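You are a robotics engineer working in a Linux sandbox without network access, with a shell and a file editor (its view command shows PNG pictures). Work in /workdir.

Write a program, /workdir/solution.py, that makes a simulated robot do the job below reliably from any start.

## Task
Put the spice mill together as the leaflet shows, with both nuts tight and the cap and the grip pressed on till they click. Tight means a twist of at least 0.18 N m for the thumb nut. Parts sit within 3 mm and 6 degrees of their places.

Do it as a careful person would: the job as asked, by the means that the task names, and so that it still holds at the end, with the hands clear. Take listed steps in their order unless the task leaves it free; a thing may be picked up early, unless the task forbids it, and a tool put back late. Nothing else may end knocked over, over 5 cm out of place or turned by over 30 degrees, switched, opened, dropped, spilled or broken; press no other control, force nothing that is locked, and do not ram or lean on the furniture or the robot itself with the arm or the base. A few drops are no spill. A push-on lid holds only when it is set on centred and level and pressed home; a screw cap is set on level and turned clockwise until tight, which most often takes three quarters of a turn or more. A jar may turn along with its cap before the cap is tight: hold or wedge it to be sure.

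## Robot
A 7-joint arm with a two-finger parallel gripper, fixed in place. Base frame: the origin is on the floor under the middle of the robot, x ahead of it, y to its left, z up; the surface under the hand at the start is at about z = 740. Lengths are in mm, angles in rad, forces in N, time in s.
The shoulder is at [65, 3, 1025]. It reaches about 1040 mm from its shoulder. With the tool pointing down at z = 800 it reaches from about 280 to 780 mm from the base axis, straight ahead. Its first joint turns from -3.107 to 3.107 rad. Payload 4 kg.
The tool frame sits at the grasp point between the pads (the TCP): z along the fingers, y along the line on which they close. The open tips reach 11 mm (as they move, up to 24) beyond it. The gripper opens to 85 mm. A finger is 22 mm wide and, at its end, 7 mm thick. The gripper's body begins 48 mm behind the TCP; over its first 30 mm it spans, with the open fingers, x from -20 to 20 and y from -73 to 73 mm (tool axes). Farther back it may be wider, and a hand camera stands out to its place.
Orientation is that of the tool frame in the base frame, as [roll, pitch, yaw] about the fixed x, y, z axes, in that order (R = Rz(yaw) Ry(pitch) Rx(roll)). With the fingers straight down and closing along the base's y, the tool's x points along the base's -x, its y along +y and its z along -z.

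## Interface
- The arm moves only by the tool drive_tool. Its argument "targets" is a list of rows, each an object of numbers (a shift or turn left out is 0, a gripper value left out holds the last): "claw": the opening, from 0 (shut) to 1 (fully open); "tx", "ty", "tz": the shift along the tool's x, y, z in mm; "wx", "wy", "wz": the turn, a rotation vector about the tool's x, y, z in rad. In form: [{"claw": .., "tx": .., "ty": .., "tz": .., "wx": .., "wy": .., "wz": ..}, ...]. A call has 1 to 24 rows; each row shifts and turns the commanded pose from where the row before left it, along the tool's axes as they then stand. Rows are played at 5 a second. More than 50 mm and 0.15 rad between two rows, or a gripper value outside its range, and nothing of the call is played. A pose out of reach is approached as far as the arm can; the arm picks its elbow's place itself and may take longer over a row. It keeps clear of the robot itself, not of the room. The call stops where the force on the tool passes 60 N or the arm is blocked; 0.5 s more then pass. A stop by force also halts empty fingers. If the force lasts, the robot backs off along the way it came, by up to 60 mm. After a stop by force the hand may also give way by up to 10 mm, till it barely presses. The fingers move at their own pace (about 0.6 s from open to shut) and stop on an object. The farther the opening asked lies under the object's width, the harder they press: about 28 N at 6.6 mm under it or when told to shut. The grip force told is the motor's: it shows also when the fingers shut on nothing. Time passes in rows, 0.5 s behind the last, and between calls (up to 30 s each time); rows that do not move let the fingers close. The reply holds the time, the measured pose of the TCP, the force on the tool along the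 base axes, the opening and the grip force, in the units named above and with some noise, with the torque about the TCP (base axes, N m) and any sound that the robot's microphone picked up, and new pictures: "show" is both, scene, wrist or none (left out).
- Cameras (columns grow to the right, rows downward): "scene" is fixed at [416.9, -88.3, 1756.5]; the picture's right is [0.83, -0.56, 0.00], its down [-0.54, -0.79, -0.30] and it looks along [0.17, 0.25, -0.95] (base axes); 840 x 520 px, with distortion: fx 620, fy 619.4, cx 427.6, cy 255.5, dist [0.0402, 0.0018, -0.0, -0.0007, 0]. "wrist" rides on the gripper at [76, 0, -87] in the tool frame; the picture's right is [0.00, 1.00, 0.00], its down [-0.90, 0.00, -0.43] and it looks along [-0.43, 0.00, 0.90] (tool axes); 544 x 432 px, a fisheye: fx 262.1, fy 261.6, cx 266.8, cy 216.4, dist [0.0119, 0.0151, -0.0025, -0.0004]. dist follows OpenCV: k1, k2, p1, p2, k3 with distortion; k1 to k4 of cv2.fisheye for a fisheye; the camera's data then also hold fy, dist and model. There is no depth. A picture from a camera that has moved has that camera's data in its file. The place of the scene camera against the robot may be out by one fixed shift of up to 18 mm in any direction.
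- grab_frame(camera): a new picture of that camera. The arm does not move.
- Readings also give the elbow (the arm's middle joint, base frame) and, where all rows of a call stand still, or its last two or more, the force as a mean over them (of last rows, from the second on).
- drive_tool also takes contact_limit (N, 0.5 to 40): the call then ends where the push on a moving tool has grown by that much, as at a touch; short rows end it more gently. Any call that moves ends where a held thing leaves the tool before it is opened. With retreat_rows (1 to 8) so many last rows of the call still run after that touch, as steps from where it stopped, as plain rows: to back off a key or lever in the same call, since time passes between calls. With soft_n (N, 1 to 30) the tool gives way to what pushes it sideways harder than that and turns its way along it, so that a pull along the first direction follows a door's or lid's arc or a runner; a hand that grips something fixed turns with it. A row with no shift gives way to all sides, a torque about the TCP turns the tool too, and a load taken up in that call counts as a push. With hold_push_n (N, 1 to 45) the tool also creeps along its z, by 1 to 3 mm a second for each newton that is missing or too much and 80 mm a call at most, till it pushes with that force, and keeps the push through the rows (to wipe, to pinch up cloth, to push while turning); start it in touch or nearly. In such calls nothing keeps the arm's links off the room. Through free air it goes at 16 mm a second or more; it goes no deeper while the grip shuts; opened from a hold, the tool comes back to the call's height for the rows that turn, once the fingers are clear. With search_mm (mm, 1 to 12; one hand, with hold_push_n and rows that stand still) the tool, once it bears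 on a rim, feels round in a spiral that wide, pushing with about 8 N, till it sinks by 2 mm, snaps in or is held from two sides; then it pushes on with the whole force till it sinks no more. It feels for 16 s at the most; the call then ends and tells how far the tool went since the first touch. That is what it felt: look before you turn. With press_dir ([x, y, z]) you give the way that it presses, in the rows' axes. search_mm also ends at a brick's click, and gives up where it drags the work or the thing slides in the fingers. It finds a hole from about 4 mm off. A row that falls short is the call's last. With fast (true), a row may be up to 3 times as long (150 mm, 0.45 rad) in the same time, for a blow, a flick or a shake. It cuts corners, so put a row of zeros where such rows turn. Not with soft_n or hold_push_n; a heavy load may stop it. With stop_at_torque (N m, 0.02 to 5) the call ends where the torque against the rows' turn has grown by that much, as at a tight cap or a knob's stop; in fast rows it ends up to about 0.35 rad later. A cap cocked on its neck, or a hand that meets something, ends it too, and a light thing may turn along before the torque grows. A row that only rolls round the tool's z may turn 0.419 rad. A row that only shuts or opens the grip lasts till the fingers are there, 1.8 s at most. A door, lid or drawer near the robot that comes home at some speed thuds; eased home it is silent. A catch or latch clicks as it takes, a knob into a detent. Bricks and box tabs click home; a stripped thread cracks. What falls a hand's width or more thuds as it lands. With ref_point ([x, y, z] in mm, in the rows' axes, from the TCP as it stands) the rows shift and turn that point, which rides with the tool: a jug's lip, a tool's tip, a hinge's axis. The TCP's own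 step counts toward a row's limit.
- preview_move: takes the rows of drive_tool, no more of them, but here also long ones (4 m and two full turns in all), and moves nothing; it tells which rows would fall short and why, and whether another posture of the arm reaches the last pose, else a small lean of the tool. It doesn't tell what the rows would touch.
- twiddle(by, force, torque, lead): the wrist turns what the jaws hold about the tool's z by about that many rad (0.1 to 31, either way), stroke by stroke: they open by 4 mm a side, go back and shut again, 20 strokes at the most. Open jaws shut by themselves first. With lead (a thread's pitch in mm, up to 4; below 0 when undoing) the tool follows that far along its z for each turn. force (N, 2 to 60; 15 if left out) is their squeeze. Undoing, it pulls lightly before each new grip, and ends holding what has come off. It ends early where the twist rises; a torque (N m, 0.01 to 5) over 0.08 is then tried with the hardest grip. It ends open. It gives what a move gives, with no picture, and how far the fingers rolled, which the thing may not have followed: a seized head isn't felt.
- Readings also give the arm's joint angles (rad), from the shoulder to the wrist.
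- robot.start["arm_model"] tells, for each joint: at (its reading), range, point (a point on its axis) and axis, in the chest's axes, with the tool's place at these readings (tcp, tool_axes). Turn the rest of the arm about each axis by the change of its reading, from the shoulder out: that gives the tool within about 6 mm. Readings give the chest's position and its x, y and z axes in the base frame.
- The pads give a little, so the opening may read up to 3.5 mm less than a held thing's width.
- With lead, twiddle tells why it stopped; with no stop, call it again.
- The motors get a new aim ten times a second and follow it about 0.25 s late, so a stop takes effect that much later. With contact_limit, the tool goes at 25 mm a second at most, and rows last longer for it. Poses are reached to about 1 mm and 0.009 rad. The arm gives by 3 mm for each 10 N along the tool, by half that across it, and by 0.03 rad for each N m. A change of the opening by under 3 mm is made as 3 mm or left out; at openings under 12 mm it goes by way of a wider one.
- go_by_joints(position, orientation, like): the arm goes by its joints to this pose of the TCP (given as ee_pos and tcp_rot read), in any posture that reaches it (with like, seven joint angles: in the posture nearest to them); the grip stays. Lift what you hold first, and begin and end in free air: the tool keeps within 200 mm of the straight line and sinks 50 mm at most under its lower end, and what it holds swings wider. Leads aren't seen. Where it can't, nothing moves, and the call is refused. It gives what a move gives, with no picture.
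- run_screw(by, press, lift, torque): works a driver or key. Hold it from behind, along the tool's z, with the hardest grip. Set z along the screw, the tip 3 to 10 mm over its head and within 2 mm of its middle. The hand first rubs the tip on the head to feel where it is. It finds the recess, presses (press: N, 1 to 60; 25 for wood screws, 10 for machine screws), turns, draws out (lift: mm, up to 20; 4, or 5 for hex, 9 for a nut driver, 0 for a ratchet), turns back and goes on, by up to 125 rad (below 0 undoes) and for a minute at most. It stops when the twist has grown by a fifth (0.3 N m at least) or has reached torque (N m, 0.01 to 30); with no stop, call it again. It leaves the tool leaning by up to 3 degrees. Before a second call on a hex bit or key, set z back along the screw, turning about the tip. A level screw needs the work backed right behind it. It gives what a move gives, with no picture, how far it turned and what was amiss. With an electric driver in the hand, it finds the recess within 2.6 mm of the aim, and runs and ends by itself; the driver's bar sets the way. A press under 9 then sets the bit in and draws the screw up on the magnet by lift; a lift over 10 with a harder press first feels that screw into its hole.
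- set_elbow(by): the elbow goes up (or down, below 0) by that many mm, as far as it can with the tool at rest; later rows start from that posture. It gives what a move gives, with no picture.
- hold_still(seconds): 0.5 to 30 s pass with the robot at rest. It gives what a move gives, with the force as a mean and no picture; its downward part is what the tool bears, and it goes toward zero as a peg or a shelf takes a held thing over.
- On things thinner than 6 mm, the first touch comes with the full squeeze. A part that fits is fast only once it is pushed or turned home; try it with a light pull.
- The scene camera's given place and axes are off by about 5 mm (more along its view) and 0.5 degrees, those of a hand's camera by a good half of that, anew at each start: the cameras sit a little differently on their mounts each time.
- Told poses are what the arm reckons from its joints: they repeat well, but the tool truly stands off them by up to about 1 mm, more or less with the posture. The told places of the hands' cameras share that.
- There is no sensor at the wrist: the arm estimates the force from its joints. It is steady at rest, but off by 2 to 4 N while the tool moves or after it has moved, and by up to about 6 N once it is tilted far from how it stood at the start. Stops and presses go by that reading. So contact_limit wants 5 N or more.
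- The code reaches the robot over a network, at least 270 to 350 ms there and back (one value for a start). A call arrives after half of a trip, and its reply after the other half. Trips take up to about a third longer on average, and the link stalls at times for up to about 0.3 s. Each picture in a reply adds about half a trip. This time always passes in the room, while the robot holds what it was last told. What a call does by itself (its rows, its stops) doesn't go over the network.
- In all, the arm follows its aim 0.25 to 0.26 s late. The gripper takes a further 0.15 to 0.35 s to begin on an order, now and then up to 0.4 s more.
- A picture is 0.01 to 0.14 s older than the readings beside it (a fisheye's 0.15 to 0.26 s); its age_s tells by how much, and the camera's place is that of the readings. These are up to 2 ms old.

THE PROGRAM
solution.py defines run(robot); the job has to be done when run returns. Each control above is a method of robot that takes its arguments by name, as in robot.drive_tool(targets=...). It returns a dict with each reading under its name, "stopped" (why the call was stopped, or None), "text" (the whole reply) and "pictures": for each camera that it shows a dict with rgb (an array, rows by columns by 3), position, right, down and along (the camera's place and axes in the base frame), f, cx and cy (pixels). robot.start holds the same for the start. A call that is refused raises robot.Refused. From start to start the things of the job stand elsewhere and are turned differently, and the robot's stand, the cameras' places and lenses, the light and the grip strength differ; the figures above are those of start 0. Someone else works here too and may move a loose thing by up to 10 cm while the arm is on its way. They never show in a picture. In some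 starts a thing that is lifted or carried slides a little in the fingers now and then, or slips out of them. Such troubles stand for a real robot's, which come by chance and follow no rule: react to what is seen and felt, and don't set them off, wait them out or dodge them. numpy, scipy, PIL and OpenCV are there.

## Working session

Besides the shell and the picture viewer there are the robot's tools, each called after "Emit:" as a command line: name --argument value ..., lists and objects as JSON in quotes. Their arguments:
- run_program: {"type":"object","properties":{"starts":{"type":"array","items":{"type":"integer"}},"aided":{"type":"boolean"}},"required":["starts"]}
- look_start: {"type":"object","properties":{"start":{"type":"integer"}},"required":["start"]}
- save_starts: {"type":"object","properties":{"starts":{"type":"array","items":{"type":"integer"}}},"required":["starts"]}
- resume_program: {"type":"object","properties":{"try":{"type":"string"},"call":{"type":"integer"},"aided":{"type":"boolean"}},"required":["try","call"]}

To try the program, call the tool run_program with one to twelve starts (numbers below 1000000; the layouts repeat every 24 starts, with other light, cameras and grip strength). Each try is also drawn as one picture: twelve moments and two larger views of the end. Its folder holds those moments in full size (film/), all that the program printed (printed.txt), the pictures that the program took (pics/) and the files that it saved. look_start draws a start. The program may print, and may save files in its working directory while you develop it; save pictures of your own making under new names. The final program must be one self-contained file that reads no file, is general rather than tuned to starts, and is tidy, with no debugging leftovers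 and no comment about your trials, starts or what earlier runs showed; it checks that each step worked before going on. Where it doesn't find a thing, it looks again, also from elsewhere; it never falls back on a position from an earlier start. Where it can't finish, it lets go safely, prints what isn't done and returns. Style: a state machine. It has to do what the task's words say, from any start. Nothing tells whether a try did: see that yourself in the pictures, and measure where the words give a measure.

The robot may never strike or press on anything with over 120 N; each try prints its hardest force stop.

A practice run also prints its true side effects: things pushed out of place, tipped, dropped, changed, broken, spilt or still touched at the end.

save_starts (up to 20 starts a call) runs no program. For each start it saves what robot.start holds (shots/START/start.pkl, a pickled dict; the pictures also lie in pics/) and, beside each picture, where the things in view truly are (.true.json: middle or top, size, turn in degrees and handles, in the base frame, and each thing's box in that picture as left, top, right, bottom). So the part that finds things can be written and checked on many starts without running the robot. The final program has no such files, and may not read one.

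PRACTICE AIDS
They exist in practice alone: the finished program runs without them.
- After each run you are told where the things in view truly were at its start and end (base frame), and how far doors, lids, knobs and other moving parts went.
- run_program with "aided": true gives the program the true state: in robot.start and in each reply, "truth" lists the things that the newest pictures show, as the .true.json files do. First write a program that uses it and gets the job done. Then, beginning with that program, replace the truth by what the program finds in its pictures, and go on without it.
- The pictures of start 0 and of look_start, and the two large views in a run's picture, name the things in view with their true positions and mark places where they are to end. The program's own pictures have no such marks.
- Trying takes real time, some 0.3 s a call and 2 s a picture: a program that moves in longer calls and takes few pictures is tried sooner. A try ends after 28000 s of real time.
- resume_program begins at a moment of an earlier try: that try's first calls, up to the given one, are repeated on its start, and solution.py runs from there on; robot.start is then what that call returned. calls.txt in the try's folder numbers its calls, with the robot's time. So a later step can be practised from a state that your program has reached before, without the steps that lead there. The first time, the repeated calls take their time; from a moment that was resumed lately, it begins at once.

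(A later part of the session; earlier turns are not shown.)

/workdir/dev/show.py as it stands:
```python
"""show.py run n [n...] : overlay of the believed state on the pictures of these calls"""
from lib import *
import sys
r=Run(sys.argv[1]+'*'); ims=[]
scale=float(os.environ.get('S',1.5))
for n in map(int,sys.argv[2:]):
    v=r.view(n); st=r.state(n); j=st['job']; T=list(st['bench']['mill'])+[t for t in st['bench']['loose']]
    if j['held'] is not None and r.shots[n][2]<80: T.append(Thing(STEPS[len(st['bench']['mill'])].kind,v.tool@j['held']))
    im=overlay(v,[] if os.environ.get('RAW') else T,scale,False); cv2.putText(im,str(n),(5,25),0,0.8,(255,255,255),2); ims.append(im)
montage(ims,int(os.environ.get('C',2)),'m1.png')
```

```bash
cd /workdir/dev && for s in 11 13 16 20; do echo $s; grep -E "pull|\] in |search \[" ../runs/017_start$s/trace.txt | sed -n '/in .*10[0-9]\.[0-9]* *\]/,$p' | cut -c1-120 | sed 's/stopped in.*sank.*one/SANK/' | head -14; done
```

```text
11
[49] in 34.65 [  0.4    0.53 104.32] (-0.30, 0.80, 1.40) stopped in row 5: the force on the tool changed by as much as w
[64] in 0.44 [-0.76 -0.78 72.37] (0.10, 0.10, -0.10) None
[78] in 1.13 [ 0.48 -0.24 57.13] (0.00, -2.00, 1.30) stopped in row 11: the force on the tool changed by as much as was 
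[94] in 0.41 [ 0.29 -0.52 92.22] (-3.30, 0.50, 1.50) None
[108] in -0.81 [-67.71   0.37 100.92] (-0.70, 0.40, 0.20) None
[110] pull (-0.70, 0.38, 0.02) [-68.09  -0.37 102.01]
[115] pull (-3.28, -2.39, -0.17) [-63.72   0.25  97.91]
[120] pull (-2.11, -2.25, -1.22) [-64.13   0.37  98.12]
[125] pull (-1.72, -1.86, -0.61) [-63.88   0.39  98.01]
[149] in 1.13 [-68.14  -0.88 102.76] (-1.20, 0.30, 1.90) stopped in row 5: the force on the tool changed by as much as w
[151] pull (-2.93, 1.63, -3.77) [-69.02  -0.1  102.57]
[156] pull (1.80, 2.07, -3.21) [-69.25  -0.59 102.4 ]
[161] pull (1.73, 1.75, -3.66) [-69.21  -0.44 102.17]
[166] pull (3.31, 0.66, -3.53) [-69.23  -0.58 102.07]
13
[105] in 0.18 [-67.85  -0.29 101.87] (0.40, 0.00, 1.60) stopped in row 5: the force on the tool changed by as much as wa
[107] pull (1.90, 1.74, -3.42) [-67.77  -0.07 101.67]
[112] pull (3.11, 1.56, -1.97) [-67.7   -0.25 101.77]
[117] pull (4.19, 0.37, -3.31) [-67.85  -0.11 101.68]
[122] pull (2.29, 3.33, -1.87) [-68.19  -1.53 101.69]
[131] in 0.10 [-68.4   -0.76 101.83] (-0.40, 2.90, 2.00) stopped in row 3: the force on the tool changed by as much as w
[133] pull (2.69, 5.01, -4.12) [-68.98   0.16 101.53]
[138] pull (5.69, -0.52, -2.53) [-69.5   -2.36 101.64]
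[143] pull (1.73, 0.10, -4.27) [-69.6   -2.37 101.24]
[148] pull (2.93, 3.13, -1.00) [-69.76  -2.62 101.26]
[170] in 1.06 [-68.05  -0.83 102.75] (0.60, -1.20, 3.20) stopped in row 4: the force on the tool changed by as much as w
[172] pull (1.91, 0.21, -5.00) [-68.37   0.12 102.55]
[177] pull (7.50, 1.25, -3.41) [-69.2   -3.61 101.94]
[182] pull (5.17, 0.73, -2.90) [-69.63  -5.28 101.34]
16
[104] in -1.26 [-67.98  -0.19 100.43] (-1.80, -1.10, 3.90) None
[106] pull (1.04, 1.16, -3.01) [-67.44  -0.3  100.33]
[111] pull (5.44, -5.83, -1.33) [-67.66  -0.51  99.71]
[116] pull (6.56, -0.89, -3.09) [-68.11  -2.9   99.33]
[121] pull (-3.70, -1.52, -3.08) [-69.18  -7.05  98.61]
[166] in -3.77 [-69.43   0.36  97.91] (1.80, 0.60, 1.30) None
[168] pull (6.38, -3.23, -3.14) [-65.89   4.24  98.19]
[173] pull (2.54, -1.10, -1.69) [-63.12  14.59  93.3 ]
[178] pull (8.31, -2.86, -1.69) [-64.39  20.81  80.69]
[183] pull (0.94, -0.90, 1.60) [-71.43  23.8   79.64]
20
[114] in 0.27 [-67.85  -0.37 101.96] (-1.50, -0.40, -0.10) stopped in row 5: the force on the tool changed by as much as
[116] pull (-0.37, -1.01, -2.74) [-67.55   0.2  101.76]
[121] pull (1.09, 2.01, -0.51) [-67.48   0.48 101.78]
[126] pull (2.05, 0.03, -1.59) [-67.42   0.27 101.67]
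[131] pull (3.96, 1.56, -1.72) [-67.52   0.23 101.37]
[140] in 0.24 [-67.76  -0.95 101.92] (-2.90, -1.90, 2.20) stopped in row 5: the force on the tool changed by as much as 
[142] pull (2.03, 1.66, -3.66) [-67.8   -0.   101.61]
[147] pull (1.53, 2.04, -1.47) [-68.    -0.12 101.6 ]
[152] pull (0.80, -0.08, -2.65) [-68.34  -2.76 101.4 ]
[157] pull (0.99, -0.73, -1.96) [-68.27  -2.77 101.28]
[179] in 1.15 [-67.57  -0.49 102.84] (-2.60, -1.10, -1.20) stopped in row 5: the force on the tool changed by as much as
[181] pull (-0.32, -0.80, -0.95) [-67.07   0.05 102.75]
[186] pull (1.53, -1.64, -3.15) [-67.28   0.18 102.46]
[191] pull (-0.05, -2.77, -2.26) [-67.62  -0.64 102.38]
```

```bash
cd /workdir/dev && for s in 0 5 7; do echo $s; grep -hE "EXP|load|mill" ../runs/016_start$s/trace.txt | grep -v undone | cut -c1-130| tail -15; done; for s in 1 2 4 5 6 7 8; do echo $s; sed -n '/LOCATE first/,/LOCATE hopper cover/p' ../runs/015_start$s/trace.txt | grep -E "load|mill|\] in |check" | cut -c1-75; done
```

```text
0
[29] load [-0.6  -0.18  0.01] [0. 0. 0.] 0.67 (0.65, 0.53, 0.12, 0.06, 0.18, 0.66, 0.64)
[29] mill [552.79  89.94 740.07] [ 0.49  0.47 -0.06] 0.03 0.79
[39] EXP 0 0 0 [-68.56  -1.39 102.32] [-68.56  -1.39 102.32] rise 4.30 (0.20, -0.20, -0.80) 24.10 None
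[45] EXP 0 0 0.70 [-69.15  -0.62 102.11] [-68.01  -0.98 101.81] rise 0.30 (1.50, -0.80, -12.90) 24.10 None
[53] EXP 0 0 1.80 [-68.88  -0.13 102.31] [-67.33  -1.89 102.31] rise 0.00 (2.10, -2.30, -10.10) 24.10 None
[61] EXP 0.80 0 1.80 [-68.67   0.82 102.91] [-66.69  -1.44 102.41] rise 0.90 (1.20, -0.60, -12.80) 24.10 None
[69] EXP -0.80 0 1.80 [-69.51   0.08 103.21] [-67.75  -2.17 102.91] rise 0.20 (0.50, 1.20, -13.10) 24.10 None
[78] EXP 0 0.80 1.80 [-67.79   0.97 104.51] [-67.07   0.99 104.51] rise 5.50 (0.10, 0.20, -2.80) 24.10 None
[85] EXP 0 -0.80 1.80 [-67.9   -1.05 104.81] [-68.83  -1.98 102.91] rise 1.20 (-0.80, 0.80, -13.10) 24.10 None
[94] EXP 1.60 0 1.80 [-66.52   0.22 104.81] [-66.08   0.46 104.81] rise 4.70 (0.50, -0.10, -1.50) 24.10 None
[101] EXP -1.60 0 1.80 [-69.8   -0.49 104.81] [-68.65   0.82 105.21] rise 6.70 (0.80, 1.60, -1.10) 24.10 None
[108] EXP 0 1.60 1.80 [-67.92   2.25 105.31] [-66.38   2.63 105.11] rise 6.10 (1.30, 2.90, -1.90) 24.10 None
[115] EXP 0 -1.60 1.80 [-68.1   -0.61 105.01] [-67.4   -0.57 105.11] rise 5.30 (-1.50, 0.70, -0.80) 24.10 None
[122] EXP 2.40 0 1.80 [-66.63  -0.1  105.11] [-66.19   1.   105.11] rise 5.40 (0.90, 0.00, -2.20) 24.10 None
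[129] EXP 0 2.40 1.80 [-67.94   2.69 105.01] [-66.67   3.52 105.01] rise 4.30 (1.50, 0.50, -2.40) 24.10 None
5
[28] load [ 1.26  1.04 -0.  ] [-0.  0.  0.] 0.56 (0.49, 0.49, 0.37, 0.19, 0.07, 0.09, 0.51)
[28] mill [ 544.01 -110.81  740.55] [0.03 0.13 0.05] -0.06 0.76
[37] EXP 0 0 0 [-69.3   -0.97 101.2 ] [-69.3   -0.97 101.2 ] rise 4.10 (1.40, 0.10, -1.30) 23.90 None
[44] EXP 0 0 0.70 [-69.4   -0.22 100.7 ] [-68.42  -1.03 100.5 ] rise 2.00 (1.00, -0.20, -13.00) 23.90 None
[53] EXP 0 0 1.80 [-68.75   0.03 101.21] [-68.58  -2.11 100.81] rise 1.90 (-0.60, 2.10, -12.10) 23.90 None
[61] EXP 0.80 0 1.80 [-68.16   0.16 101.91] [-68.21  -2.01 101.51] rise 1.00 (-0.80, 0.60, -12.10) 23.90 None
[69] EXP -0.80 0 1.80 [-69.39   0.14 102.  ] [-70.17  -1.67 101.51] rise 3.40 (0.00, 1.20, -13.50) 23.90 None
[75] EXP 0 0.80 1.80 [-67.73   0.27 103.3 ] [-68.9    0.71 100.61] rise 6.50 (0.50, 0.60, -1.20) 23.90 None
[82] EXP 0 -0.80 1.80 [-67.63  -0.34 100.5 ] [-68.28  -0.92 100.39] rise 6.50 (0.50, 0.10, -1.20) 23.90 None
[89] EXP 1.60 0 1.80 [-67.01  -0.35 100.4 ] [-67.25  -0.13 100.5 ] rise 5.50 (1.60, 0.80, -1.70) 23.90 None
[96] EXP -1.60 0 1.80 [-69.44   0.19 104.51] [-69.84   0.47 104.4 ] rise 7.00 (1.50, -0.10, -1.00) 23.90 None
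[103] EXP 0 1.60 1.80 [-67.61   1.73 100.41] [-68.13   1.58 100.49] rise 6.30 (0.50, 0.10, -1.60) 23.90 None
[110] EXP 0 -1.60 1.80 [-68.03  -1.28 100.2 ] [-68.66  -1.93 100.39] rise 5.60 (1.40, -0.20, -2.00) 23.90 None
[116] EXP 2.40 0 1.80 [-64.73  -0.45 100.5 ] [-65.18  -0.23 100.4 ] rise 6.30 (1.00, 1.00, -1.50) 23.90 None
[123] EXP 0 2.40 1.80 [-68.22   2.92 100.2 ] [-68.11   2.4  100.49] rise 5.80 (0.80, 0.60, -0.50) 23.90 None
7
[28] load [-1.66  0.64  0.  ] [ 0.  0. -0.] 0.59 (0.34, 0.14, 0.08, 0.11, 0.16, 0.50, 0.06)
[28] mill [562.52 -24.21 740.22] [ 0.83 -0.02 -0.05] 0.08 0.83
[39] EXP 0 0 0 [-67.07  -0.23 101.51] [-67.07  -0.23 101.51] rise 4.90 (-2.30, -1.40, -2.10) 23.90 None
[46] EXP 0 0 0.70 [-67.88   0.03 102.11] [-67.78   1.27 101.81] rise 6.30 (-1.90, -0.90, 0.40) 23.90 None
[53] EXP 0 0 1.80 [-67.92   0.36 101.59] [-67.5    0.61 101.51] rise 5.90 (-1.20, -0.30, -0.90) 23.90 None
[60] EXP 0.80 0 1.80 [-67.29  -0.47 101.4 ] [-66.73  -0.46 101.41] rise 6.60 (-0.30, -0.20, -0.40) 23.90 None
[66] EXP -0.80 0 1.80 [-68.68  -0.26 101.49] [-68.13   1.18 101.61] rise 6.20 (0.10, -0.10, -0.40) 23.90 None
[73] EXP 0 0.80 1.80 [-67.94   0.45 101.6 ] [-67.59   0.4  101.51] rise 6.60 (-1.60, -0.40, -0.60) 23.90 None
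[79] EXP 0 -0.80 1.80 [-68.26  -0.23 101.51] [-67.86   0.47 101.6 ] rise 6.50 (-1.70, -1.80, -1.10) 23.90 None
[86] EXP 1.60 0 1.80 [-66.52   0.19 101.61] [-66.75   0.26 101.5 ] rise 7.00 (-2.60, -0.50, 0.20) 23.90 None
[93] EXP -1.60 0 1.80 [-68.72  -0.49 102.51] [-69.73  -1.6   99.51] rise 0.10 (-1.70, 1.00, -11.80) 23.90 None
[101] EXP 0 1.60 1.80 [-68.87   0.78 100.8 ] [-69.84  -0.16  99.31] rise 0.60 (-2.00, 2.00, -9.40) 23.90 None
[109] EXP 0 -1.60 1.80 [-68.55  -1.2  101.  ] [-70.59  -0.22  99.  ] rise 0.80 (1.10, 2.80, -8.60) 23.90 None
[117] EXP 2.40 0 1.80 [-65.25  -0.52 100.9 ] [-65.69   0.42 100.81] rise 5.50 (-1.60, -1.70, -0.40) 23.90 None
[124] EXP 0 2.40 1.80 [-68.15   1.95 101.51] [-68.34   2.91 100.9 ] rise 8.10 (-1.40, -1.30, 1.40) 23.90 None
1
[104] load [0.01 0.5  0.  ] [ 0. -0. -0.] 0.65 (0.65, 0.55, 0.41, 0.09, 0.2
[104] mill [370.56 396.62 740.03] [ 0.38  0.34 -0.08] -0.01 0.86
[109] in -0.07 [-67.91  -0.37 101.62] (-0.30, -2.00, 3.60) None
[114] mill [370.61 396.4  740.  ] [ 0.05 -0.22 -0.03] -0.03 0.81
[114] check [-68.23  -0.22  95.95] 0.38 15.03 0.67 (0.67, 0.64, 0.48, 0.24)
[122] load [-0.24  0.32  0.01] [-0. -0. -0.] 0.64 (0.64, 0.55, 0.44, 0.04, 
[122] mill [370.33 396.69 739.97] [-0.28  0.29 -0.02] 0.08 0.83
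[127] in 0.23 [ 68.03  -0.41 101.95] (0.60, -4.30, 2.10) None
[132] mill [370.75 395.59 739.99] [ 0.41 -1.1   0.01] -0.07 0.72
[132] check [67.79  0.69 95.64] 1.09 -14.93 0.69 (0.69, 0.59, 0.39, 0.38)
2
[112] load [-0.23 -0.46  0.01] [-0. -0.  0.] 0.74 (0.73, 0.60, 0.42, 0.05, 
[112] mill [557.7   31.81 739.61] [-0.2  -0.35 -0.06] -0.10 0.85
[117] in 0.32 [-67.79  -0.38 102.02] (-1.20, 0.20, 0.10) None
[122] mill [557.67  32.07 739.59] [-0.03  0.26 -0.01] 0.06 0.84
[122] check [-68.05  -0.38  96.03] 0.34 59.94 0.68 (0.68, 0.68, 0.59, 0.24)
[130] load [-0.49 -0.46 -0.01] [0. 0. 0.] 0.71 (0.70, 0.54, 0.36, 0.09, 0.1
[130] mill [558.24  31.68 739.55] [ 0.57 -0.39 -0.05] -0.02 0.82
[134] in -0.48 [ 68.25   0.12 101.25] (-0.80, -1.80, -0.70) stopped in row 
[139] mill [558.18  31.26 739.57] [-0.06 -0.43  0.02] 0.08 0.70
[139] check [67.73  0.4  95.63] 0.21 44.91 0.65 (0.65, 0.62, 0.56, 0.34)
4
[103] load [-1.46 -0.28 -0.03] [ 0. -0. -0.] 0.69 (0.63, 0.38, 0.04, 0.16, 
[103] mill [553.71 -16.36 739.8 ] [0.06 0.01 0.  ] -0.05 0.88
[108] in 0.31 [-67.94   0.02 102.  ] (-0.40, -0.70, 0.90) None
[113] mill [553.51 -16.22 739.79] [-0.2   0.15 -0.  ] 0.01 0.85
[113] check [-68.25  -0.39  95.93] 0.68 59.99 0.73 (0.73, 0.67, 0.55, 0.34)
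[121] load [-0.61 -0.38 -0.01] [0. 0. 0.] 0.75 (0.74, 0.56, 0.31, 0.06, 0.1
[121] mill [554.52 -16.5  739.73] [ 1.02 -0.28 -0.07] 0.05 0.83
[126] in 0.71 [ 67.58   0.1  102.43] (-3.90, -0.60, 3.50) None
[131] mill [554.25 -15.79 739.78] [-0.27  0.71  0.05] 0.05 0.73
[131] check [68.01  0.39 95.79] 0.46 59.95 0.63 (0.63, 0.60, 0.54, 0.32)
5
[104] load [-0.08  1.04 -0.02] [-0.  0.  0.] 0.66 (0.65, 0.48, 0.18, 0.03, 
[104] mill [ 544.38 -110.94  740.14] [-0.48  0.67 -0.04] -0.20 0.71
[109] in -0.03 [-68.21  -0.63 101.7 ] (1.40, 0.40, 1.10) None
[114] mill [ 544.6  -110.44  740.16] [0.22 0.5  0.02] -0.06 0.59
[114] check [-68.01   0.24  95.82] 0.10 90.06 0.66 (0.66, 0.59, 0.50, 0.24)
[123] load [-0.84  0.99 -0.01] [ 0. -0.  0.] 0.59 (0.57, 0.27, 0.10, 0.07, 
[123] mill [ 545.18 -110.83  740.14] [ 0.58 -0.39 -0.02] 0.03 0.85
[128] in 0.43 [ 68.27  -0.1  101.98] (0.90, 0.00, 1.40) None
[131] mill [ 545.46 -110.6   740.12] [ 0.28  0.24 -0.02] 0.21 0.83
[131] check [68.94 -0.42 95.58] 0.02 29.79 0.05 (0.05, 0.09, 0.07, 0.05)
[131] SETBACK it is not on the mill
[159] load [-1.47  0.34 -0.11] [-0.  0.  0.] 0.72 (0.66, 0.11, 0.14, 0.15, 
[172] load [-2.94  0.13 -0.03] [ 0. -0. -0.] 0.55 (0.27, 0.27, 0.15, 0.20, 
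[187] load [-2.73  0.66 -0.01] [-0. -0. -0.] 0.81 (0.13, 0.12, 0.09, 0.18, 
[199] load [-1.54  0.1   0.01] [-0.  0.  0.] 0.41 (0.30, 0.22, 0.23, 0.18, 
[210] load [-0.24  0.23  0.  ] [-0. -0.  0.] 0.41 (0.40, 0.27, 0.22, 0.26, 
[221] load [-0.05  0.1  -0.  ] [-0.  0.  0.] 0.40 (0.40, 0.33, 0.21, 0.24, 
[232] load [ 0.03 -0.05  1.5 ] [0. 0. 0.] 0.38 (0.31, 0.35, 0.34, 0.21, 0.2
[244] load [-0.02  0.14  0.01] [-0. -0.  0.] 0.41 (0.41, 0.35, 0.23, 0.21, 
[257] load [-1.47 -0.39 -0.61] [ 0.   -0.05  0.  ] 0.59 (0.29, 0.22, 0.22, 
[269] load [-0.23  0.32 -0.01] [-0.  0.  0.] 0.30 (0.30, 0.19, 0.11, 0.07, 
[280] load [-0.26  0.68 -0.  ] [0. 0. 0.] 0.28 (0.28, 0.15, 0.10, 0.08, 0.0
[291] load [-0.42  0.45 -0.01] [0. 0. 0.] 0.74 (0.73, 0.54, 0.06, 0.13, 0.1
[309] load [ 0.51 -0.51 -0.01] [ 0. -0. -0.] 0.59 (0.59, 0.49, 0.39, 0.16, 
[321] load [-0.48  0.65 -0.  ] [-0.  0.  0.] 0.27 (0.26, 0.12, 0.09, 0.08, 
[332] load [-0.23  0.55 -0.  ] [-0. -0.  0.] 0.77 (0.77, 0.64, 0.39, 0.11, 
[344] load [-1.67  0.28  0.  ] [-0.  0.  0.] 0.42 (0.31, 0.21, 0.18, 0.18, 
[355] load [ 0.21  0.72 -0.24] [0.   0.11 0.01] 0.45 (0.30, 0.24, 0.23, 0.2
[366] load [0.44 0.42 0.19] [-0.   0.1  0. ] 0.46 (0.39, 0.34, 0.20, 0.23, 
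[377] load [-0.2   0.09 -0.  ] [ 0. -0. -0.] 0.34 (0.34, 0.26, 0.20, 0.26, 
[388] load [ 0.83  0.26 -0.01] [-0. -0.  0.] 0.40 (0.37, 0.37, 0.28, 0.26, 
[399] load [-0.41  0.41  0.  ] [-0. -0.  0.] 0.41 (0.41, 0.23, 0.24, 0.26, 
[410] load [-0.26  0.29 -0.05] [-0.    0.08  0.01] 0.43 (0.38, 0.30, 0.27, 
6
[103] load [-0.18  0.27  0.02] [ 0.  0. -0.] 0.73 (0.73, 0.60, 0.38, 0.04, 
[103] mill [555.57  -5.05 739.79] [ 0.51  0.21 -0.  ] -0.06 0.88
[108] in 0.38 [-67.88  -0.63 102.05] (-2.70, 1.00, 1.40) None
[113] mill [555.34  -5.87 739.79] [-0.23 -0.82  0.  ] 0.04 0.86
[113] check [-68.44  -0.26  95.85] 0.52 59.96 0.69 (0.69, 0.66, 0.53, 0.25)
[121] load [-0.5   0.31 -0.01] [ 0.  0. -0.] 0.74 (0.74, 0.57, 0.31, 0.04, 
[121] mill [555.02  -4.75 739.77] [-0.32  1.11 -0.02] 0.10 0.83
[125] in -0.71 [ 68.22  -0.33 101.02] (0.80, -1.50, 3.90) None
[130] mill [553.72  -5.26 739.81] [-1.3  -0.51  0.04] -0.03 0.71
[130] check [67.81  0.53 95.41] 0.19 15.01 0.66 (0.66, 0.61, 0.27, 0.29)
7
[103] load [-0.37  0.72 -0.  ] [ 0. -0.  0.] 0.58 (0.58, 0.46, 0.26, 0.07, 
[103] mill [563.48 -21.62 740.12] [ 0.24 -0.21 -0.01] 0.03 0.86
[108] in -0.48 [-68.49  -0.53 101.19] (-3.80, -1.20, 2.70) None
[113] mill [563.46 -22.21 740.12] [-0.02 -0.59  0.01] -0.10 0.88
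[113] check [-68.39  -0.73  95.78] 0.58 60.09 0.74 (0.74, 0.69, 0.52, 0.29)
[121] load [-0.23  0.75 -0.  ] [-0.  0. -0.] 0.61 (0.60, 0.48, 0.24, 0.09, 
[121] mill [563.24 -21.67 740.09] [-0.23  0.54 -0.03] 0.09 0.89
[126] in 0.84 [ 67.66  -1.71 101.85] (-1.90, 0.80, -0.20) None
[131] mill [562.5  -22.46 740.07] [-0.74 -0.8  -0.02] 0.17 0.68
[131] check [67.53  0.18 95.63] 0.30 44.83 0.65 (0.65, 0.59, 0.47, 0.35)
8
[102] load [-0.32  0.65 -0.01] [ 0.  0. -0.] 0.70 (0.70, 0.57, 0.31, 0.08, 
[102] mill [560.15  88.36 740.16] [ 0.24  0.41 -0.01] -0.10 0.79
[107] in -0.59 [-67.83   0.41 101.1 ] (-0.60, -0.60, 0.80) None
[112] mill [559.86  87.79 740.15] [-0.29 -0.57 -0.  ] 0.27 0.86
[112] check [-68.51  -0.42  96.13] 0.57 74.73 0.61 (0.61, 0.60, 0.53, 0.11)
[120] load [-0.03  0.66  0.02] [ 0.  0. -0.] 0.74 (0.73, 0.68, 0.49, 0.09, 
[120] mill [559.31  87.89 740.11] [-0.55  0.11 -0.04] 0.02 0.78
[125] in 0.07 [ 67.97  -0.37 101.76] (-1.60, -0.50, 0.40) None
[130] mill [559.79  87.45 740.08] [ 0.49 -0.45 -0.03] -0.10 0.77
[130] check [67.67 -0.69 95.92] 0.49 15.10 0.51 (0.51, 0.52, 0.49, 0.17)
```

```bash
cd /workdir/dev && S=1.2 C=3 RAW=1 python show.py 017_start10 5 6 7 8 9 10 && cp m1.png m2.png && S=1.2 C=3 RAW=1 python show.py 017_start17 5 6 7 8 9 10
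```

```text
(no output)
```

```bash
cd /workdir/dev && cp m1.png m3.png; sed -n '/LOCATE first/,/EXP/p' ../runs/016_start7/trace.txt | cut -c1-170;  sed -n '/LOCATE first/,/INSERT/p' ../runs/015_start4/trace.txt | cut -c1-170; sed -n '/LOCATE second/,/SETBACK/p' ../runs/015_start5/trace.txt | cut -c1-170
```

```text
[21] == LOCATE first thumb nut t=86 cpu=17
[22] close [582.54 301.11 751.81] [-0.07 -0.72 -0.02] -4.07 0.00 0.82
[22] == PICK first thumb nut t=90 cpu=17
[22] grasp [582.54 301.11 771.01] ([-0. -0.  0.], 0.19) 43.30 False ([0. 0. 0.], 0.13)
[23] lag [-1.54  0.19 -3.81] [-0. -0.  0.] (-1.60, -0.60, 0.70) 611.42
[24] leg 8 [-1.34  0.09 -3.81] (-0.60, -0.50, 1.30)
[25] leg 0 [ 0.26 -0.21 -0.21] (-1.10, 0.30, 1.30)
[26] closed [-0.06 -0.   -0.21] 25.80 31.30 (-1.00, 0.30, 1.30)
[27] == AIM first thumb nut t=100 cpu=17
[28] load [-1.66  0.64  0.  ] [ 0.  0. -0.] 0.59 (0.34, 0.14, 0.08, 0.11, 0.16, 0.50, 0.06)
[28] mill [562.52 -24.21 740.22] [ 0.83 -0.02 -0.05] 0.08 0.83
[28] == INSERT first thumb nut t=105 cpu=17
[30] leg 9 [ 0.35 -0.07  0.9 ] (-1.00, -1.10, 1.00)
[31] leg 4 [-0.45  0.43 -0.2 ] (-0.70, -1.30, 1.50)
[33] in -1.48 [-68.01  -0.38 100.2 ] (-1.70, -0.50, 1.80) None
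[33] == SCREW first thumb nut t=114 cpu=17
[35] leg 8 [-0.35  0.03 -0.2 ] (-1.90, -0.70, 0.40)
[36] leg 4 [-0.05  0.03  0.  ] (-1.50, -0.30, -0.10)
[39] EXP 0 0 0 [-67.07  -0.23 101.51] [-67.07  -0.23 101.51] rise 4.90 (-2.30, -1.40, -2.10) 23.90 None
[96] == LOCATE first thumb nut t=301 cpu=63
[97] close [583.73 345.06 751.84] [-0.29  0.22  0.  ] 9.01 0.00 0.80
[97] == PICK first thumb nut t=308 cpu=64
[97] grasp [583.73 345.06 771.04] ([0. 0. 0.], 0.10) 43.30 False ([0. 0. 0.], -0.13)
[99] leg 8 [-2.03  0.54 -1.14] (-0.50, -1.10, 1.90)
[100] leg 0 [-0.43 -0.86  0.26] (-1.90, -0.40, 2.10)
[101] closed [ 0.87 -0.    0.26] 26.00 29.50 (-1.80, -0.50, 1.80)
[102] == AIM first thumb nut t=319 cpu=65
[103] load [-1.46 -0.28 -0.03] [ 0. -0. -0.] 0.69 (0.63, 0.38, 0.04, 0.16, 0.20, 0.62, 0.02)
[103] mill [553.71 -16.36 739.8 ] [0.06 0.01 0.  ] -0.05 0.88
[103] == INSERT first thumb nut t=325 cpu=65
[114] == LOCATE second thumb nut t=501 cpu=68
[116] close [578.67 231.55 751.81] [-1.14 -0.85 -0.  ] -10.79 0.00 0.83
[116] == PICK second thumb nut t=511 cpu=69
[116] grasp [578.67 231.55 771.01] ([-0. -0.  0.], 0.44) 43.30 False ([ 0. -0.  0.], 0.13)
[118] leg 8 [-0.67  0.35 -0.71] (1.20, 0.30, 1.20)
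[119] leg 0 [-0.57  0.05 -0.41] (1.00, 0.30, 1.90)
[120] closed [ 0.33  0.   -0.41] 25.30 42.50 (1.10, 0.40, 2.10)
[121] == AIM second thumb nut t=521 cpu=69
[123] load [-0.84  0.99 -0.01] [ 0. -0.  0.] 0.59 (0.57, 0.27, 0.10, 0.07, 0.10, 0.57, 0.16)
[123] mill [ 545.18 -110.83  740.14] [ 0.58 -0.39 -0.02] 0.03 0.85
[123] == INSERT second thumb nut t=529 cpu=70
[125] leg 9 [ 0.34 -0.17 -0.23] (0.70, 0.00, 1.00)
[126] leg 4 [ 0.54 -0.37  0.67] (2.10, -0.10, 0.80)
[128] in 0.43 [ 68.27  -0.1  101.98] (0.90, 0.00, 1.40) None
[128] == SCREW second thumb nut t=538 cpu=70
[129] stopped: twiddle the grip shut on nothing
[129] twiddle fingers rolled: 3.665 | strokes: 2 | stopped: the grip shut on nothing [ 69.26  -2.85 104.88]
[131] == CHECK second thumb nut t=565 cpu=70
[131] mill [ 545.46 -110.6   740.12] [ 0.28  0.24 -0.02] 0.21 0.83
[131] check [68.94 -0.42 95.58] 0.02 29.79 0.05 (0.05, 0.09, 0.07, 0.05)
[131] SETBACK it is not on the mill
[133] == LOCATE second thumb nut t=569 cpu=71
[133] == SURVEY second thumb nut t=569 cpu=71
[134] search nut ([ 765.66 -133.03  752.63], 0.64, 1.57)
[134] == LOCATE second thumb nut t=572 cpu=74
[135] close [ 764.6  -129.63  752.61] [-1.06  3.4  -0.02] 66.43 89.94 0.51
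[135] == PICK second thumb nut t=580 cpu=76
[135] grasp [ 764.96 -128.81  769.51] ([ 0.07 -0.03  0.  ], 1.34) 43.30 True ([-0.06  0.05  0.  ], -2.00)
[137] leg 8 [ 0.4   0.19 -0.19] (1.40, -0.40, 1.30)
[138] leg 0 [ 0.24 -0.49 -0.11] (1.00, 0.50, 1.40)
[139] closed [ 0.36 -0.   -0.08] 14.80 42.10 (0.90, 0.60, 1.50)
[139] SETBACK the fingers did not close on it
[142] == LOCATE second thumb nut t=598 cpu=77
[142] == SURVEY second thumb nut t=598 cpu=77
[143] search nut ([ 764.42 -133.65  752.64], 0.59, 1.57)
[143] == LOCATE second thumb nut t=602 cpu=79
[144] close [ 764.49 -129.35  752.68] [0.07 4.3  0.04] -113.31 91.15 0.49
[144] == PICK second thumb nut t=608 cpu=81
[144] grasp [ 764.85 -128.53  769.53] ([ 0.07 -0.03  0.  ], 1.35) 43.30 True ([0.08 0.02 0.  ], 2.00)
[146] leg 8 [-0.29 -0.28  0.2 ] (1.90, 0.90, 0.70)
[147] leg 0 [ 0.55 -0.37 -0.23] (1.00, -0.20, 0.80)
[148] closed [ 0.14 -0.   -0.22] 15.20 42.70 (0.90, -0.20, 0.80)
[148] SETBACK the fingers did not close on it
[151] == LOCATE second thumb nut t=625 cpu=81
[151] == SURVEY second thumb nut t=625 cpu=81
[152] search nut ([ 765.12 -132.89  752.63], 0.53, 1.57)
[152] == LOCATE second thumb nut t=629 cpu=84
[153] close [ 764.3  -132.45  752.39] [-0.81  0.44 -0.24] 159.85 90.64 0.50
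[153] == PICK second thumb nut t=635 cpu=85
[153] grasp [ 765.13 -132.78  769.26] ([-0.03 -0.07  0.  ], -0.19) 43.30 True ([0.08 0.02 0.  ], 2.00)
[155] leg 8 [ 0.36  0.35 -0.14] (0.80, 0.30, 0.70)
[156] leg 0 [-0.23  0.08  0.14] (0.70, 0.40, 1.80)
[157] closed [ 0.24 -0.    0.15] 23.90 43.20 (1.00, 0.00, 1.80)
[158] == SET_DOWN second thumb nut t=646 cpu=86
[159] load [-1.47  0.34 -0.11] [-0.  0.  0.] 0.72 (0.66, 0.11, 0.14, 0.15, 0.19, 0.66, 0.15)
[161] down 6.48 (1.10, 1.00, 1.90)
[163] == LOCATE second thumb nut t=660 cpu=86
[165] close [ 650.4  -141.18  752.61] [-0.43  3.2  -0.11] -78.09 88.92 0.53
[165] == PICK second thumb nut t=670 cpu=90
[165] grasp [ 650.85 -143.38  769.6 ] ([0. 0. 0.], -1.13) 43.30 True ([0. 0. 0.], 2.00)
[167] leg 8 [-0.55  0.48 -0.3 ] (1.80, 0.00, 1.90)
[168] leg 0 [-0.25  0.28 -0.3 ] (1.70, 0.60, 2.30)
[169] closed [ 0.33 -0.   -0.3 ] 23.90 42.70 (1.60, 0.60, 2.30)
[170] == SET_DOWN second thumb nut t=684 cpu=93
[172] load [-2.94  0.13 -0.03] [ 0. -0. -0.] 0.55 (0.27, 0.27, 0.15, 0.20, 0.23, 0.43, 0.18)
[174] down 6.63 (1.20, 0.40, 2.40)
[176] == LOCATE second thumb nut t=701 cpu=94
[178] close [ 663.11 -123.69  747.25] [-0.09  5.11 -5.43] -0.05 180.00 0.46
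[179] close [ 662.52 -128.69  752.58] [-0.59 -5.    5.33] -75.52 91.69 0.66
[180] close [ 661.97 -125.53  752.59] [-0.56  3.17  0.01] 101.83 90.80 0.52
[180] == PICK second thumb nut t=752 cpu=139
[180] grasp [ 662.44 -127.73  769.51] ([0. 0. 0.], -1.15) 43.30 True ([0. 0. 0.], 2.00)
[182] leg 8 [ 0.46  0.13 -1.11] (0.50, 0.90, 3.10)
[183] leg 0 [-0.14  0.23  0.29] (0.60, 0.20, 1.50)
[184] closed [ 0.25 -0.    0.29] 23.90 42.50 (0.30, 0.30, 1.50)
[185] == SET_DOWN second thumb nut t=765 cpu=142
[187] load [-2.73  0.66 -0.01] [-0. -0. -0.] 0.81 (0.13, 0.12, 0.09, 0.18, 0.26, 0.69, 0.10)
[189] down 6.25 (0.60, 0.50, 1.50)
[191] == LOCATE second thumb nut t=781 cpu=142
[193] close [ 649.26 -162.67  752.6 ] [-0.05  0.58 -0.14] 94.82 86.80 0.53
[193] == PICK second thumb nut t=792 cpu=146
[193] grasp [ 649.1  -160.43  769.67] ([0. 0. 0.], -1.23) 43.30 True ([0. 0. 0.], 1.14)
[195] leg 8 [-0.    0.13 -0.67] (0.60, 0.50, 1.90)
[196] leg 0 [ 0.5  -0.27  0.33] (0.80, 0.70, 2.00)
[197] closed [-0.31  0.    0.33] 23.90 42.40 (0.70, 0.80, 2.10)
[198] == SET_DOWN second thumb nut t=805 cpu=149
[199] load [-1.54  0.1   0.01] [-0.  0.  0.] 0.41 (0.30, 0.22, 0.23, 0.18, 0.12, 0.34, 0.10)
[201] down 6.52 (0.70, -0.20, 2.50)
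[203] == LOCATE second thumb nut t=820 cpu=149
[204] close [ 663.17 -125.35  752.65] [ 1.23 -0.15 -0.12] -124.80 86.17 0.52
[204] == PICK second thumb nut t=824 cpu=153
[204] grasp [ 661.87 -127.18  769.75] ([0. 0. 0.], 1.16) 43.30 True ([0. 0. 0.], 1.14)
[206] leg 8 [ 0.53 -0.12 -0.75] (1.50, 1.30, 1.30)
[207] leg 0 [-0.17  0.48  0.35] (0.70, -0.20, 1.80)
[208] closed [-0.29  0.    0.35] 23.90 42.80 (0.70, 0.00, 1.80)
[209] == SET_DOWN second thumb nut t=838 cpu=155
[210] load [-0.24  0.23  0.  ] [-0. -0.  0.] 0.41 (0.40, 0.27, 0.22, 0.26, 0.16, 0.33, 0.20)
[212] down 5.96 (0.70, -0.20, 1.70)
[214] == LOCATE second thumb nut t=849 cpu=156
[215] close [ 650.89 -163.33  752.78] [ 0.76  0.1  -0.01] -127.13 85.85 0.54
[215] == PICK second thumb nut t=853 cpu=159
[215] grasp [ 649.51 -165.11  769.89] ([0. 0. 0.], 1.19) 43.30 True ([0. 0. 0.], 1.14)
[217] leg 8 [-0.31 -0.69 -0.59] (1.10, 0.80, 2.50)
[218] leg 0 [-0.21  0.31 -0.29] (0.00, 0.60, 1.70)
[219] closed [-0.11  0.   -0.29] 24.30 43.10 (0.20, 0.20, 1.30)
[220] == SET_DOWN second thumb nut t=865 cpu=161
[221] load [-0.05  0.1  -0.  ] [-0.  0.  0.] 0.40 (0.40, 0.33, 0.21, 0.24, 0.18, 0.38, 0.24)
[223] down 6.37 (0.90, 1.10, 2.80)
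[225] == LOCATE second thumb nut t=876 cpu=161
[226] close [ 665.12 -126.06  752.76] [ 0.81  0.12 -0.04] -121.34 85.48 0.55
[226] == PICK second thumb nut t=880 cpu=164
[226] grasp [ 663.94 -127.96  769.89] ([0. 0. 0.], 1.22) 43.30 True ([0. 0. 0.], -1.14)
[228] leg 8 [ 0.86 -0.34 -0.29] (1.00, 0.30, 1.70)
[229] leg 0 [-0.44 -0.24 -0.39] (0.80, 0.40, 3.50)
[230] closed [ 0.43  0.   -0.39] 23.90 42.70 (0.90, 0.70, 3.50)
[231] == SET_DOWN second thumb nut t=892 cpu=166
[232] load [ 0.03 -0.05  1.5 ] [0. 0. 0.] 0.38 (0.31, 0.35, 0.34, 0.21, 0.20, 0.20, 0.29)
[235] down 4.14 (0.80, 0.60, 2.60)
[237] == LOCATE second thumb nut t=908 cpu=166
[238] close [ 652.62 -140.07  752.68] [-0.17 -1.38 -0.13] 97.40 85.23 0.47
[238] == PICK second thumb nut t=913 cpu=170
[238] grasp [ 652.37 -137.84  769.82] ([0. 0. 0.], -1.23) 43.30 True ([0. 0. 0.], -1.14)
[240] leg 8 [-0.17 -0.36 -0.32] (1.70, 0.60, 1.50)
[241] leg 0 [-0.27  0.34  0.08] (1.30, 0.50, 2.40)
[242] closed [ 0.37 -0.    0.08] 23.90 42.90 (1.00, 1.40, 1.60)
[243] == SET_DOWN second thumb nut t=925 cpu=172
[244] load [-0.02  0.14  0.01] [-0. -0.  0.] 0.41 (0.41, 0.35, 0.23, 0.21, 0.15, 0.39, 0.34)
[246] down 6.05 (0.20, 0.10, 2.30)
[248] == LOCATE second thumb nut t=936 cpu=172
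[249] close [ 665.37 -125.87  747.25] [-0.56  1.48 -5.57] 3.29 0.00 0.50
[250] close [ 665.79 -127.71  752.72] [ 0.42 -1.84  5.47] 103.23 87.62 0.53
[251] close [ 665.52 -124.84  752.76] [-0.28  2.87  0.04] -77.45 88.49 0.57
[251] == PICK second thumb nut t=951 cpu=178
[251] grasp [ 666.   -127.04  769.77] ([0. 0. 0.], -1.15) 43.30 True ([0. 0. 0.], -2.00)
[253] leg 8 [ 0.6  -0.56 -0.27] (0.70, 0.40, 1.40)
[254] leg 0 [-0.3  -0.06  0.13] (1.40, -0.50, 2.40)
[255] closed [ 0.   -0.    0.13] 23.90 42.70 (1.60, -0.30, 2.30)
[256] == SET_DOWN second thumb nut t=963 cpu=180
[257] load [-1.47 -0.39 -0.61] [ 0.   -0.05  0.  ] 0.59 (0.29, 0.22, 0.22, 0.19, 0.21, 0.38, 0.19)
[259] down 6.90 (1.60, 0.90, 2.80)
[261] == LOCATE second thumb nut t=975 cpu=180
[263] close [ 652.89 -136.84  752.74] [-0.48 -0.5   0.04] -125.36 88.27 0.51
[263] == PICK second thumb nut t=984 cpu=184
[263] grasp [ 651.58 -138.67  769.76] ([0. 0. 0.], 1.18) 43.30 True ([0. 0. 0.], 1.14)
[265] leg 8 [ 0.62  0.97 -0.36] (1.10, 0.20, 2.50)
[266] leg 0 [ 0.22  0.27 -0.06] (1.30, 1.10, 1.60)
[267] closed [-0.35 -0.   -0.06] 23.90 42.50 (1.40, 1.20, 1.60)
[268] == SET_DOWN second thumb nut t=997 cpu=186
[269] load [-0.23  0.32 -0.01] [-0.  0.  0.] 0.30 (0.30, 0.19, 0.11, 0.07, 0.07, 0.28, 0.09)
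[271] down 6.03 (0.10, -0.10, 2.60)
[273] == LOCATE second thumb nut t=1008 cpu=187
[274] close [ 666.75 -124.67  752.71] [ 1.18  0.04 -0.01] -121.04 89.80 0.53
[274] == PICK second thumb nut t=1012 cpu=189
[274] grasp [ 665.44 -126.49  769.66] ([0. 0. 0.], 1.15) 43.30 True ([0. 0. 0.], 1.14)
[276] leg 8 [ 0.16 -0.71 -0.26] (1.50, 1.00, 2.30)
[277] leg 0 [ 0.36 -0.11 -0.26] (1.10, -0.10, 2.40)
[278] closed [-0.13 -0.   -0.26] 24.30 42.40 (1.50, -0.10, 2.10)
[279] == SET_DOWN second thumb nut t=1024 cpu=191
[280] load [-0.26  0.68 -0.  ] [0. 0. 0.] 0.28 (0.28, 0.15, 0.10, 0.08, 0.05, 0.27, 0.13)
[282] down 6.16 (0.40, 1.00, 1.00)
[284] == LOCATE second thumb nut t=1034 cpu=191
[285] close [ 652.53 -140.6   752.57] [-1.67 -3.59 -0.07] -125.28 91.27 0.66
[285] == PICK second thumb nut t=1039 cpu=194
[285] grasp [ 653.83 -138.76  769.47] ([0. 0. 0.], 1.18) 43.30 True ([0. 0. 0.], 2.00)
[287] leg 8 [ 0.47 -0.24 -0.17] (0.90, 1.60, 1.60)
[288] leg 0 [-0.23  0.46 -0.57] (0.80, 2.30, 2.10)
[289] closed [-0.24  0.   -0.57] 23.90 43.00 (0.70, 2.30, 2.10)
[290] == SET_DOWN second thumb nut t=1052 cpu=196
[291] load [-0.42  0.45 -0.01] [0. 0. 0.] 0.74 (0.73, 0.54, 0.06, 0.13, 0.12, 0.73, 0.73)
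[293] down 6.19 (-0.40, 0.40, 2.30)
[295] == LOCATE second thumb nut t=1063 cpu=197
[297] close [ 664.42 -125.67  747.26] [-1.01  2.38 -5.54] -0.08 0.00 0.52
[298] close [ 665.08 -127.46  752.74] [ 0.65 -1.79  5.48] 104.01 87.91 0.55
[299] close [ 664.63 -125.86  747.25] [-0.44  1.6  -5.48] -1.12 0.00 0.51
[299] SETBACK it does not stay in one place
[301] == LOCATE second thumb nut t=1086 cpu=202
[302] close [ 664.41 -123.38  752.86] [-0.22  2.48  5.61] -76.98 89.27 0.48
[303] close [ 664.71 -122.7   752.7 ] [ 0.31  0.68 -0.16] 99.95 91.73 0.55
[303] == PICK second thumb nut t=1095 cpu=205
[303] grasp [ 665.07 -124.92  769.59] ([0. 0. 0.], -1.21) 43.30 True ([0. 0. 0.], -2.00)
[305] leg 8 [-0.77 -0.48 -0.89] (1.40, 0.30, 2.10)
[306] leg 0 [0.83 0.02 0.41] (0.00, 0.20, 0.90)
[307] closed [-0.11  0.    0.41] 23.90 42.80 (-0.10, 0.50, 0.80)
[308] == SET_DOWN second thumb nut t=1107 cpu=206
[309] load [ 0.51 -0.51 -0.01] [ 0. -0. -0.] 0.59 (0.59, 0.49, 0.39, 0.16, 0.19, 0.25, 0.56)
[311] down 5.56 (0.50, 0.90, 2.70)
[313] == LOCATE second thumb nut t=1118 cpu=206
[315] close [ 652.08 -135.55  752.61] [ 0.31 -0.5  -0.24] -123.80 88.45 0.48
[315] == PICK second thumb nut t=1128 cpu=210
[315] grasp [ 650.83 -137.42  769.62] ([0. 0. 0.], 1.21) 43.30 True ([0. 0. 0.], 1.14)
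[317] leg 8 [ 0.47  0.52 -0.72] (-0.10, 1.10, 1.80)
[318] leg 0 [-0.53  0.22 -0.02] (0.50, 1.50, 2.40)
[319] closed [ 0.12  0.   -0.02] 24.30 42.70 (0.50, 1.50, 2.60)
[320] == SET_DOWN second thumb nut t=1141 cpu=213
[321] load [-0.48  0.65 -0.  ] [-0.  0.  0.] 0.27 (0.26, 0.12, 0.09, 0.08, 0.06, 0.25, 0.07)
[323] down 6.00 (0.00, 0.80, 1.70)
[325] == LOCATE second thumb nut t=1153 cpu=213
[326] close [ 663.97 -126.31  752.56] [-1.66 -3.35 -0.15] 54.52 89.44 0.60
[326] == PICK second thumb nut t=1157 cpu=216
[326] grasp [ 665.25 -124.46  769.53] ([0. 0. 0.], 1.17) 43.30 True ([0. 0. 0.], 2.00)
[328] leg 8 [ 1.05  0.26 -1.03] (1.00, 1.00, 0.90)
[329] leg 0 [0.15 0.06 0.37] (1.20, 0.00, 1.20)
[330] closed [-0.13 -0.    0.37] 24.30 42.60 (1.30, 0.00, 1.30)
[331] == SET_DOWN second thumb nut t=1170 cpu=219
[332] load [-0.23  0.55 -0.  ] [-0. -0.  0.] 0.77 (0.77, 0.64, 0.39, 0.11, 0.15, 0.76, 0.77)
[334] down 6.00 (0.80, 0.90, 2.60)
[336] == LOCATE second thumb nut t=1182 cpu=219
[338] close [ 652.43 -138.37  752.61] [ 0.34  1.1  -0.05] 110.85 88.06 0.47
[338] == PICK second thumb nut t=1193 cpu=223
[338] grasp [ 651.61 -136.27  769.64] ([0. 0. 0.], -0.97) 43.30 True ([0. 0. 0.], 1.14)
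[340] leg 8 [ 0.89 -0.63 -0.64] (1.80, 1.00, 1.60)
[341] leg 0 [ 0.19 -0.43 -0.34] (1.40, 0.70, 2.00)
[342] closed [-0.47  0.   -0.34] 23.90 42.60 (1.60, 0.50, 2.10)
[343] == SET_DOWN second thumb nut t=1208 cpu=227
[344] load [-1.67  0.28  0.  ] [-0.  0.  0.] 0.42 (0.31, 0.21, 0.18, 0.18, 0.14, 0.34, 0.14)
[346] down 6.79 (1.10, 1.30, 2.40)
[348] == LOCATE second thumb nut t=1221 cpu=227
[349] close [ 665.67 -126.56  752.56] [ 0.11 -0.84 -0.16] -123.75 84.95 0.54
[349] == PICK second thumb nut t=1225 cpu=230
[349] grasp [ 664.43 -128.43  769.71] ([0. 0. 0.], 1.19) 43.30 True ([0. 0. 0.], 1.14)
[351] leg 8 [ 0.27  0.13 -0.01] (0.50, 0.50, 1.70)
[352] leg 0 [-0.73 -0.17 -0.51] (1.10, 1.40, 1.60)
[353] closed [ 0.54  0.   -0.51] 23.90 42.80 (1.10, 1.40, 1.60)
[354] == SET_DOWN second thumb nut t=1238 cpu=232
[355] load [ 0.21  0.72 -0.24] [0.   0.11 0.01] 0.45 (0.30, 0.24, 0.23, 0.26, 0.12, 0.29, 0.14)
[357] down 6.34 (1.70, 0.80, 1.50)
[359] == LOCATE second thumb nut t=1249 cpu=232
[360] close [ 653.76 -140.85  752.7 ] [-0.62 -1.62 -0.13] -126.45 84.28 0.55
[360] == PICK second thumb nut t=1253 cpu=236
[360] grasp [ 652.43 -142.66  769.87] ([0. 0. 0.], 1.17) 43.30 True ([0. 0. 0.], 1.14)
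[362] leg 8 [ 1.47  0.36 -1.07] (0.50, 0.80, 2.50)
[363] leg 0 [-0.03 -0.64 -0.07] (1.30, 0.60, 2.30)
[364] closed [ 0.54 -0.   -0.07] 23.90 42.70 (1.40, 0.50, 1.10)
[365] == SET_DOWN second thumb nut t=1265 cpu=238
[366] load [0.44 0.42 0.19] [-0.   0.1  0. ] 0.46 (0.39, 0.34, 0.20, 0.23, 0.12, 0.29, 0.19)
[368] down 6.53 (1.50, 1.10, 2.40)
[370] == LOCATE second thumb nut t=1276 cpu=238
[371] close [ 665.42 -130.52  752.8 ] [-0.34 -2.09 -0.05] -123.07 85.18 0.55
[371] == PICK second thumb nut t=1280 cpu=241
[371] grasp [ 664.2  -132.41  769.94] ([0. 0. 0.], 1.21) 43.30 True ([0. 0. 0.], 1.14)
[373] leg 8 [-0.6   0.01 -1.24] (0.80, 1.00, 2.00)
[374] leg 0 [-0.1  -0.19  0.76] (0.50, 1.00, 2.40)
[375] closed [ 0.22 -0.    0.76] 24.30 43.80 (0.40, 1.00, 2.90)
[376] == SET_DOWN second thumb nut t=1292 cpu=242
[377] load [-0.2   0.09 -0.  ] [ 0. -0. -0.] 0.34 (0.34, 0.26, 0.20, 0.26, 0.14, 0.30, 0.15)
[379] down 5.58 (0.70, 0.90, 2.90)
[381] == LOCATE second thumb nut t=1303 cpu=243
[382] close [ 655.48 -143.22  752.73] [ 1.68 -0.21 -0.09] -125.60 84.10 0.51
[382] == PICK second thumb nut t=1308 cpu=247
[382] grasp [ 654.18 -145.05  769.91] ([0. 0. 0.], 1.19) 43.30 True ([0. 0. 0.], 1.14)
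[384] leg 8 [0.92 0.65 0.19] (1.00, 0.60, 2.10)
[385] leg 0 [ 0.92 -0.45 -0.31] (1.10, 0.90, 2.00)
[386] closed [-0.16 -0.   -0.31] 23.90 42.60 (0.00, 1.20, 1.80)
[387] == SET_DOWN second thumb nut t=1321 cpu=249
[388] load [ 0.83  0.26 -0.01] [-0. -0.  0.] 0.40 (0.37, 0.37, 0.28, 0.26, 0.27, 0.09, 0.38)
[390] down 5.99 (1.40, 1.00, 2.00)
[392] == LOCATE second thumb nut t=1332 cpu=250
[393] close [ 643.04 -181.29  752.7 ] [ 0.47  0.01 -0.15] -128.05 83.88 0.54
[393] == PICK second thumb nut t=1336 cpu=252
[393] grasp [ 641.67 -183.05  769.89] ([0. 0. 0.], 1.21) 43.30 True ([0. 0. 0.], 1.14)
[395] leg 8 [-0.77  0.05 -0.39] (1.70, 1.10, 2.30)
[396] leg 0 [ 0.13 -0.45  0.01] (1.00, 0.70, 1.70)
[397] closed [ 0.27 -0.    0.01] 23.90 43.00 (1.00, 0.80, 1.70)
[398] == SET_DOWN second thumb nut t=1348 cpu=254
[399] load [-0.41  0.41  0.  ] [-0. -0.  0.] 0.41 (0.41, 0.23, 0.24, 0.26, 0.16, 0.33, 0.15)
[401] down 6.15 (1.00, 1.00, 1.70)
[403] == LOCATE second thumb nut t=1359 cpu=254
[404] close [ 656.91 -168.66  752.77] [ 1.3  -0.16 -0.09] -128.08 83.38 0.54
[404] == PICK second thumb nut t=1363 cpu=256
[404] grasp [ 655.54 -170.42  769.97] ([0. 0. 0.], 1.19) 43.30 True ([0. 0. 0.], 1.14)
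[406] leg 8 [ 0.56 -0.28 -0.77] (1.00, 1.30, 0.50)
[407] leg 0 [-0.04  0.62  0.53] (2.00, 1.20, 2.00)
[408] closed [-0.47  0.    0.53] 24.30 42.70 (2.10, 1.20, 2.10)
[409] == SET_DOWN second thumb nut t=1375 cpu=258
[410] load [-0.26  0.29 -0.05] [-0.    0.08  0.01] 0.43 (0.38, 0.30, 0.27, 0.30, 0.19, 0.33, 0.13)
[412] down 6.08 (0.90, 0.00, 2.50)
[414] == LOCATE second thumb nut t=1386 cpu=258
[415] close [ 643.21 -184.5   752.6 ] [-2.04 -3.03 -0.27] 135.46 90.38 0.54
[415] == PICK second thumb nut t=1390 cpu=261
[415] grasp [ 644.81 -186.08  769.53] ([0. 0. 0.], -0.47) 43.30 True ([0. 0. 0.], -2.00)
[417] leg 8 [-0.11  0.18 -0.73] (1.70, 0.30, 1.70)
[418] leg 0 [0.49 0.08 0.67] (0.90, 0.60, 2.30)
[419] closed [-0.29  0.    0.67] 15.20 43.40 (1.00, 1.10, 4.90)
[419] SETBACK the fingers did not close on it
```

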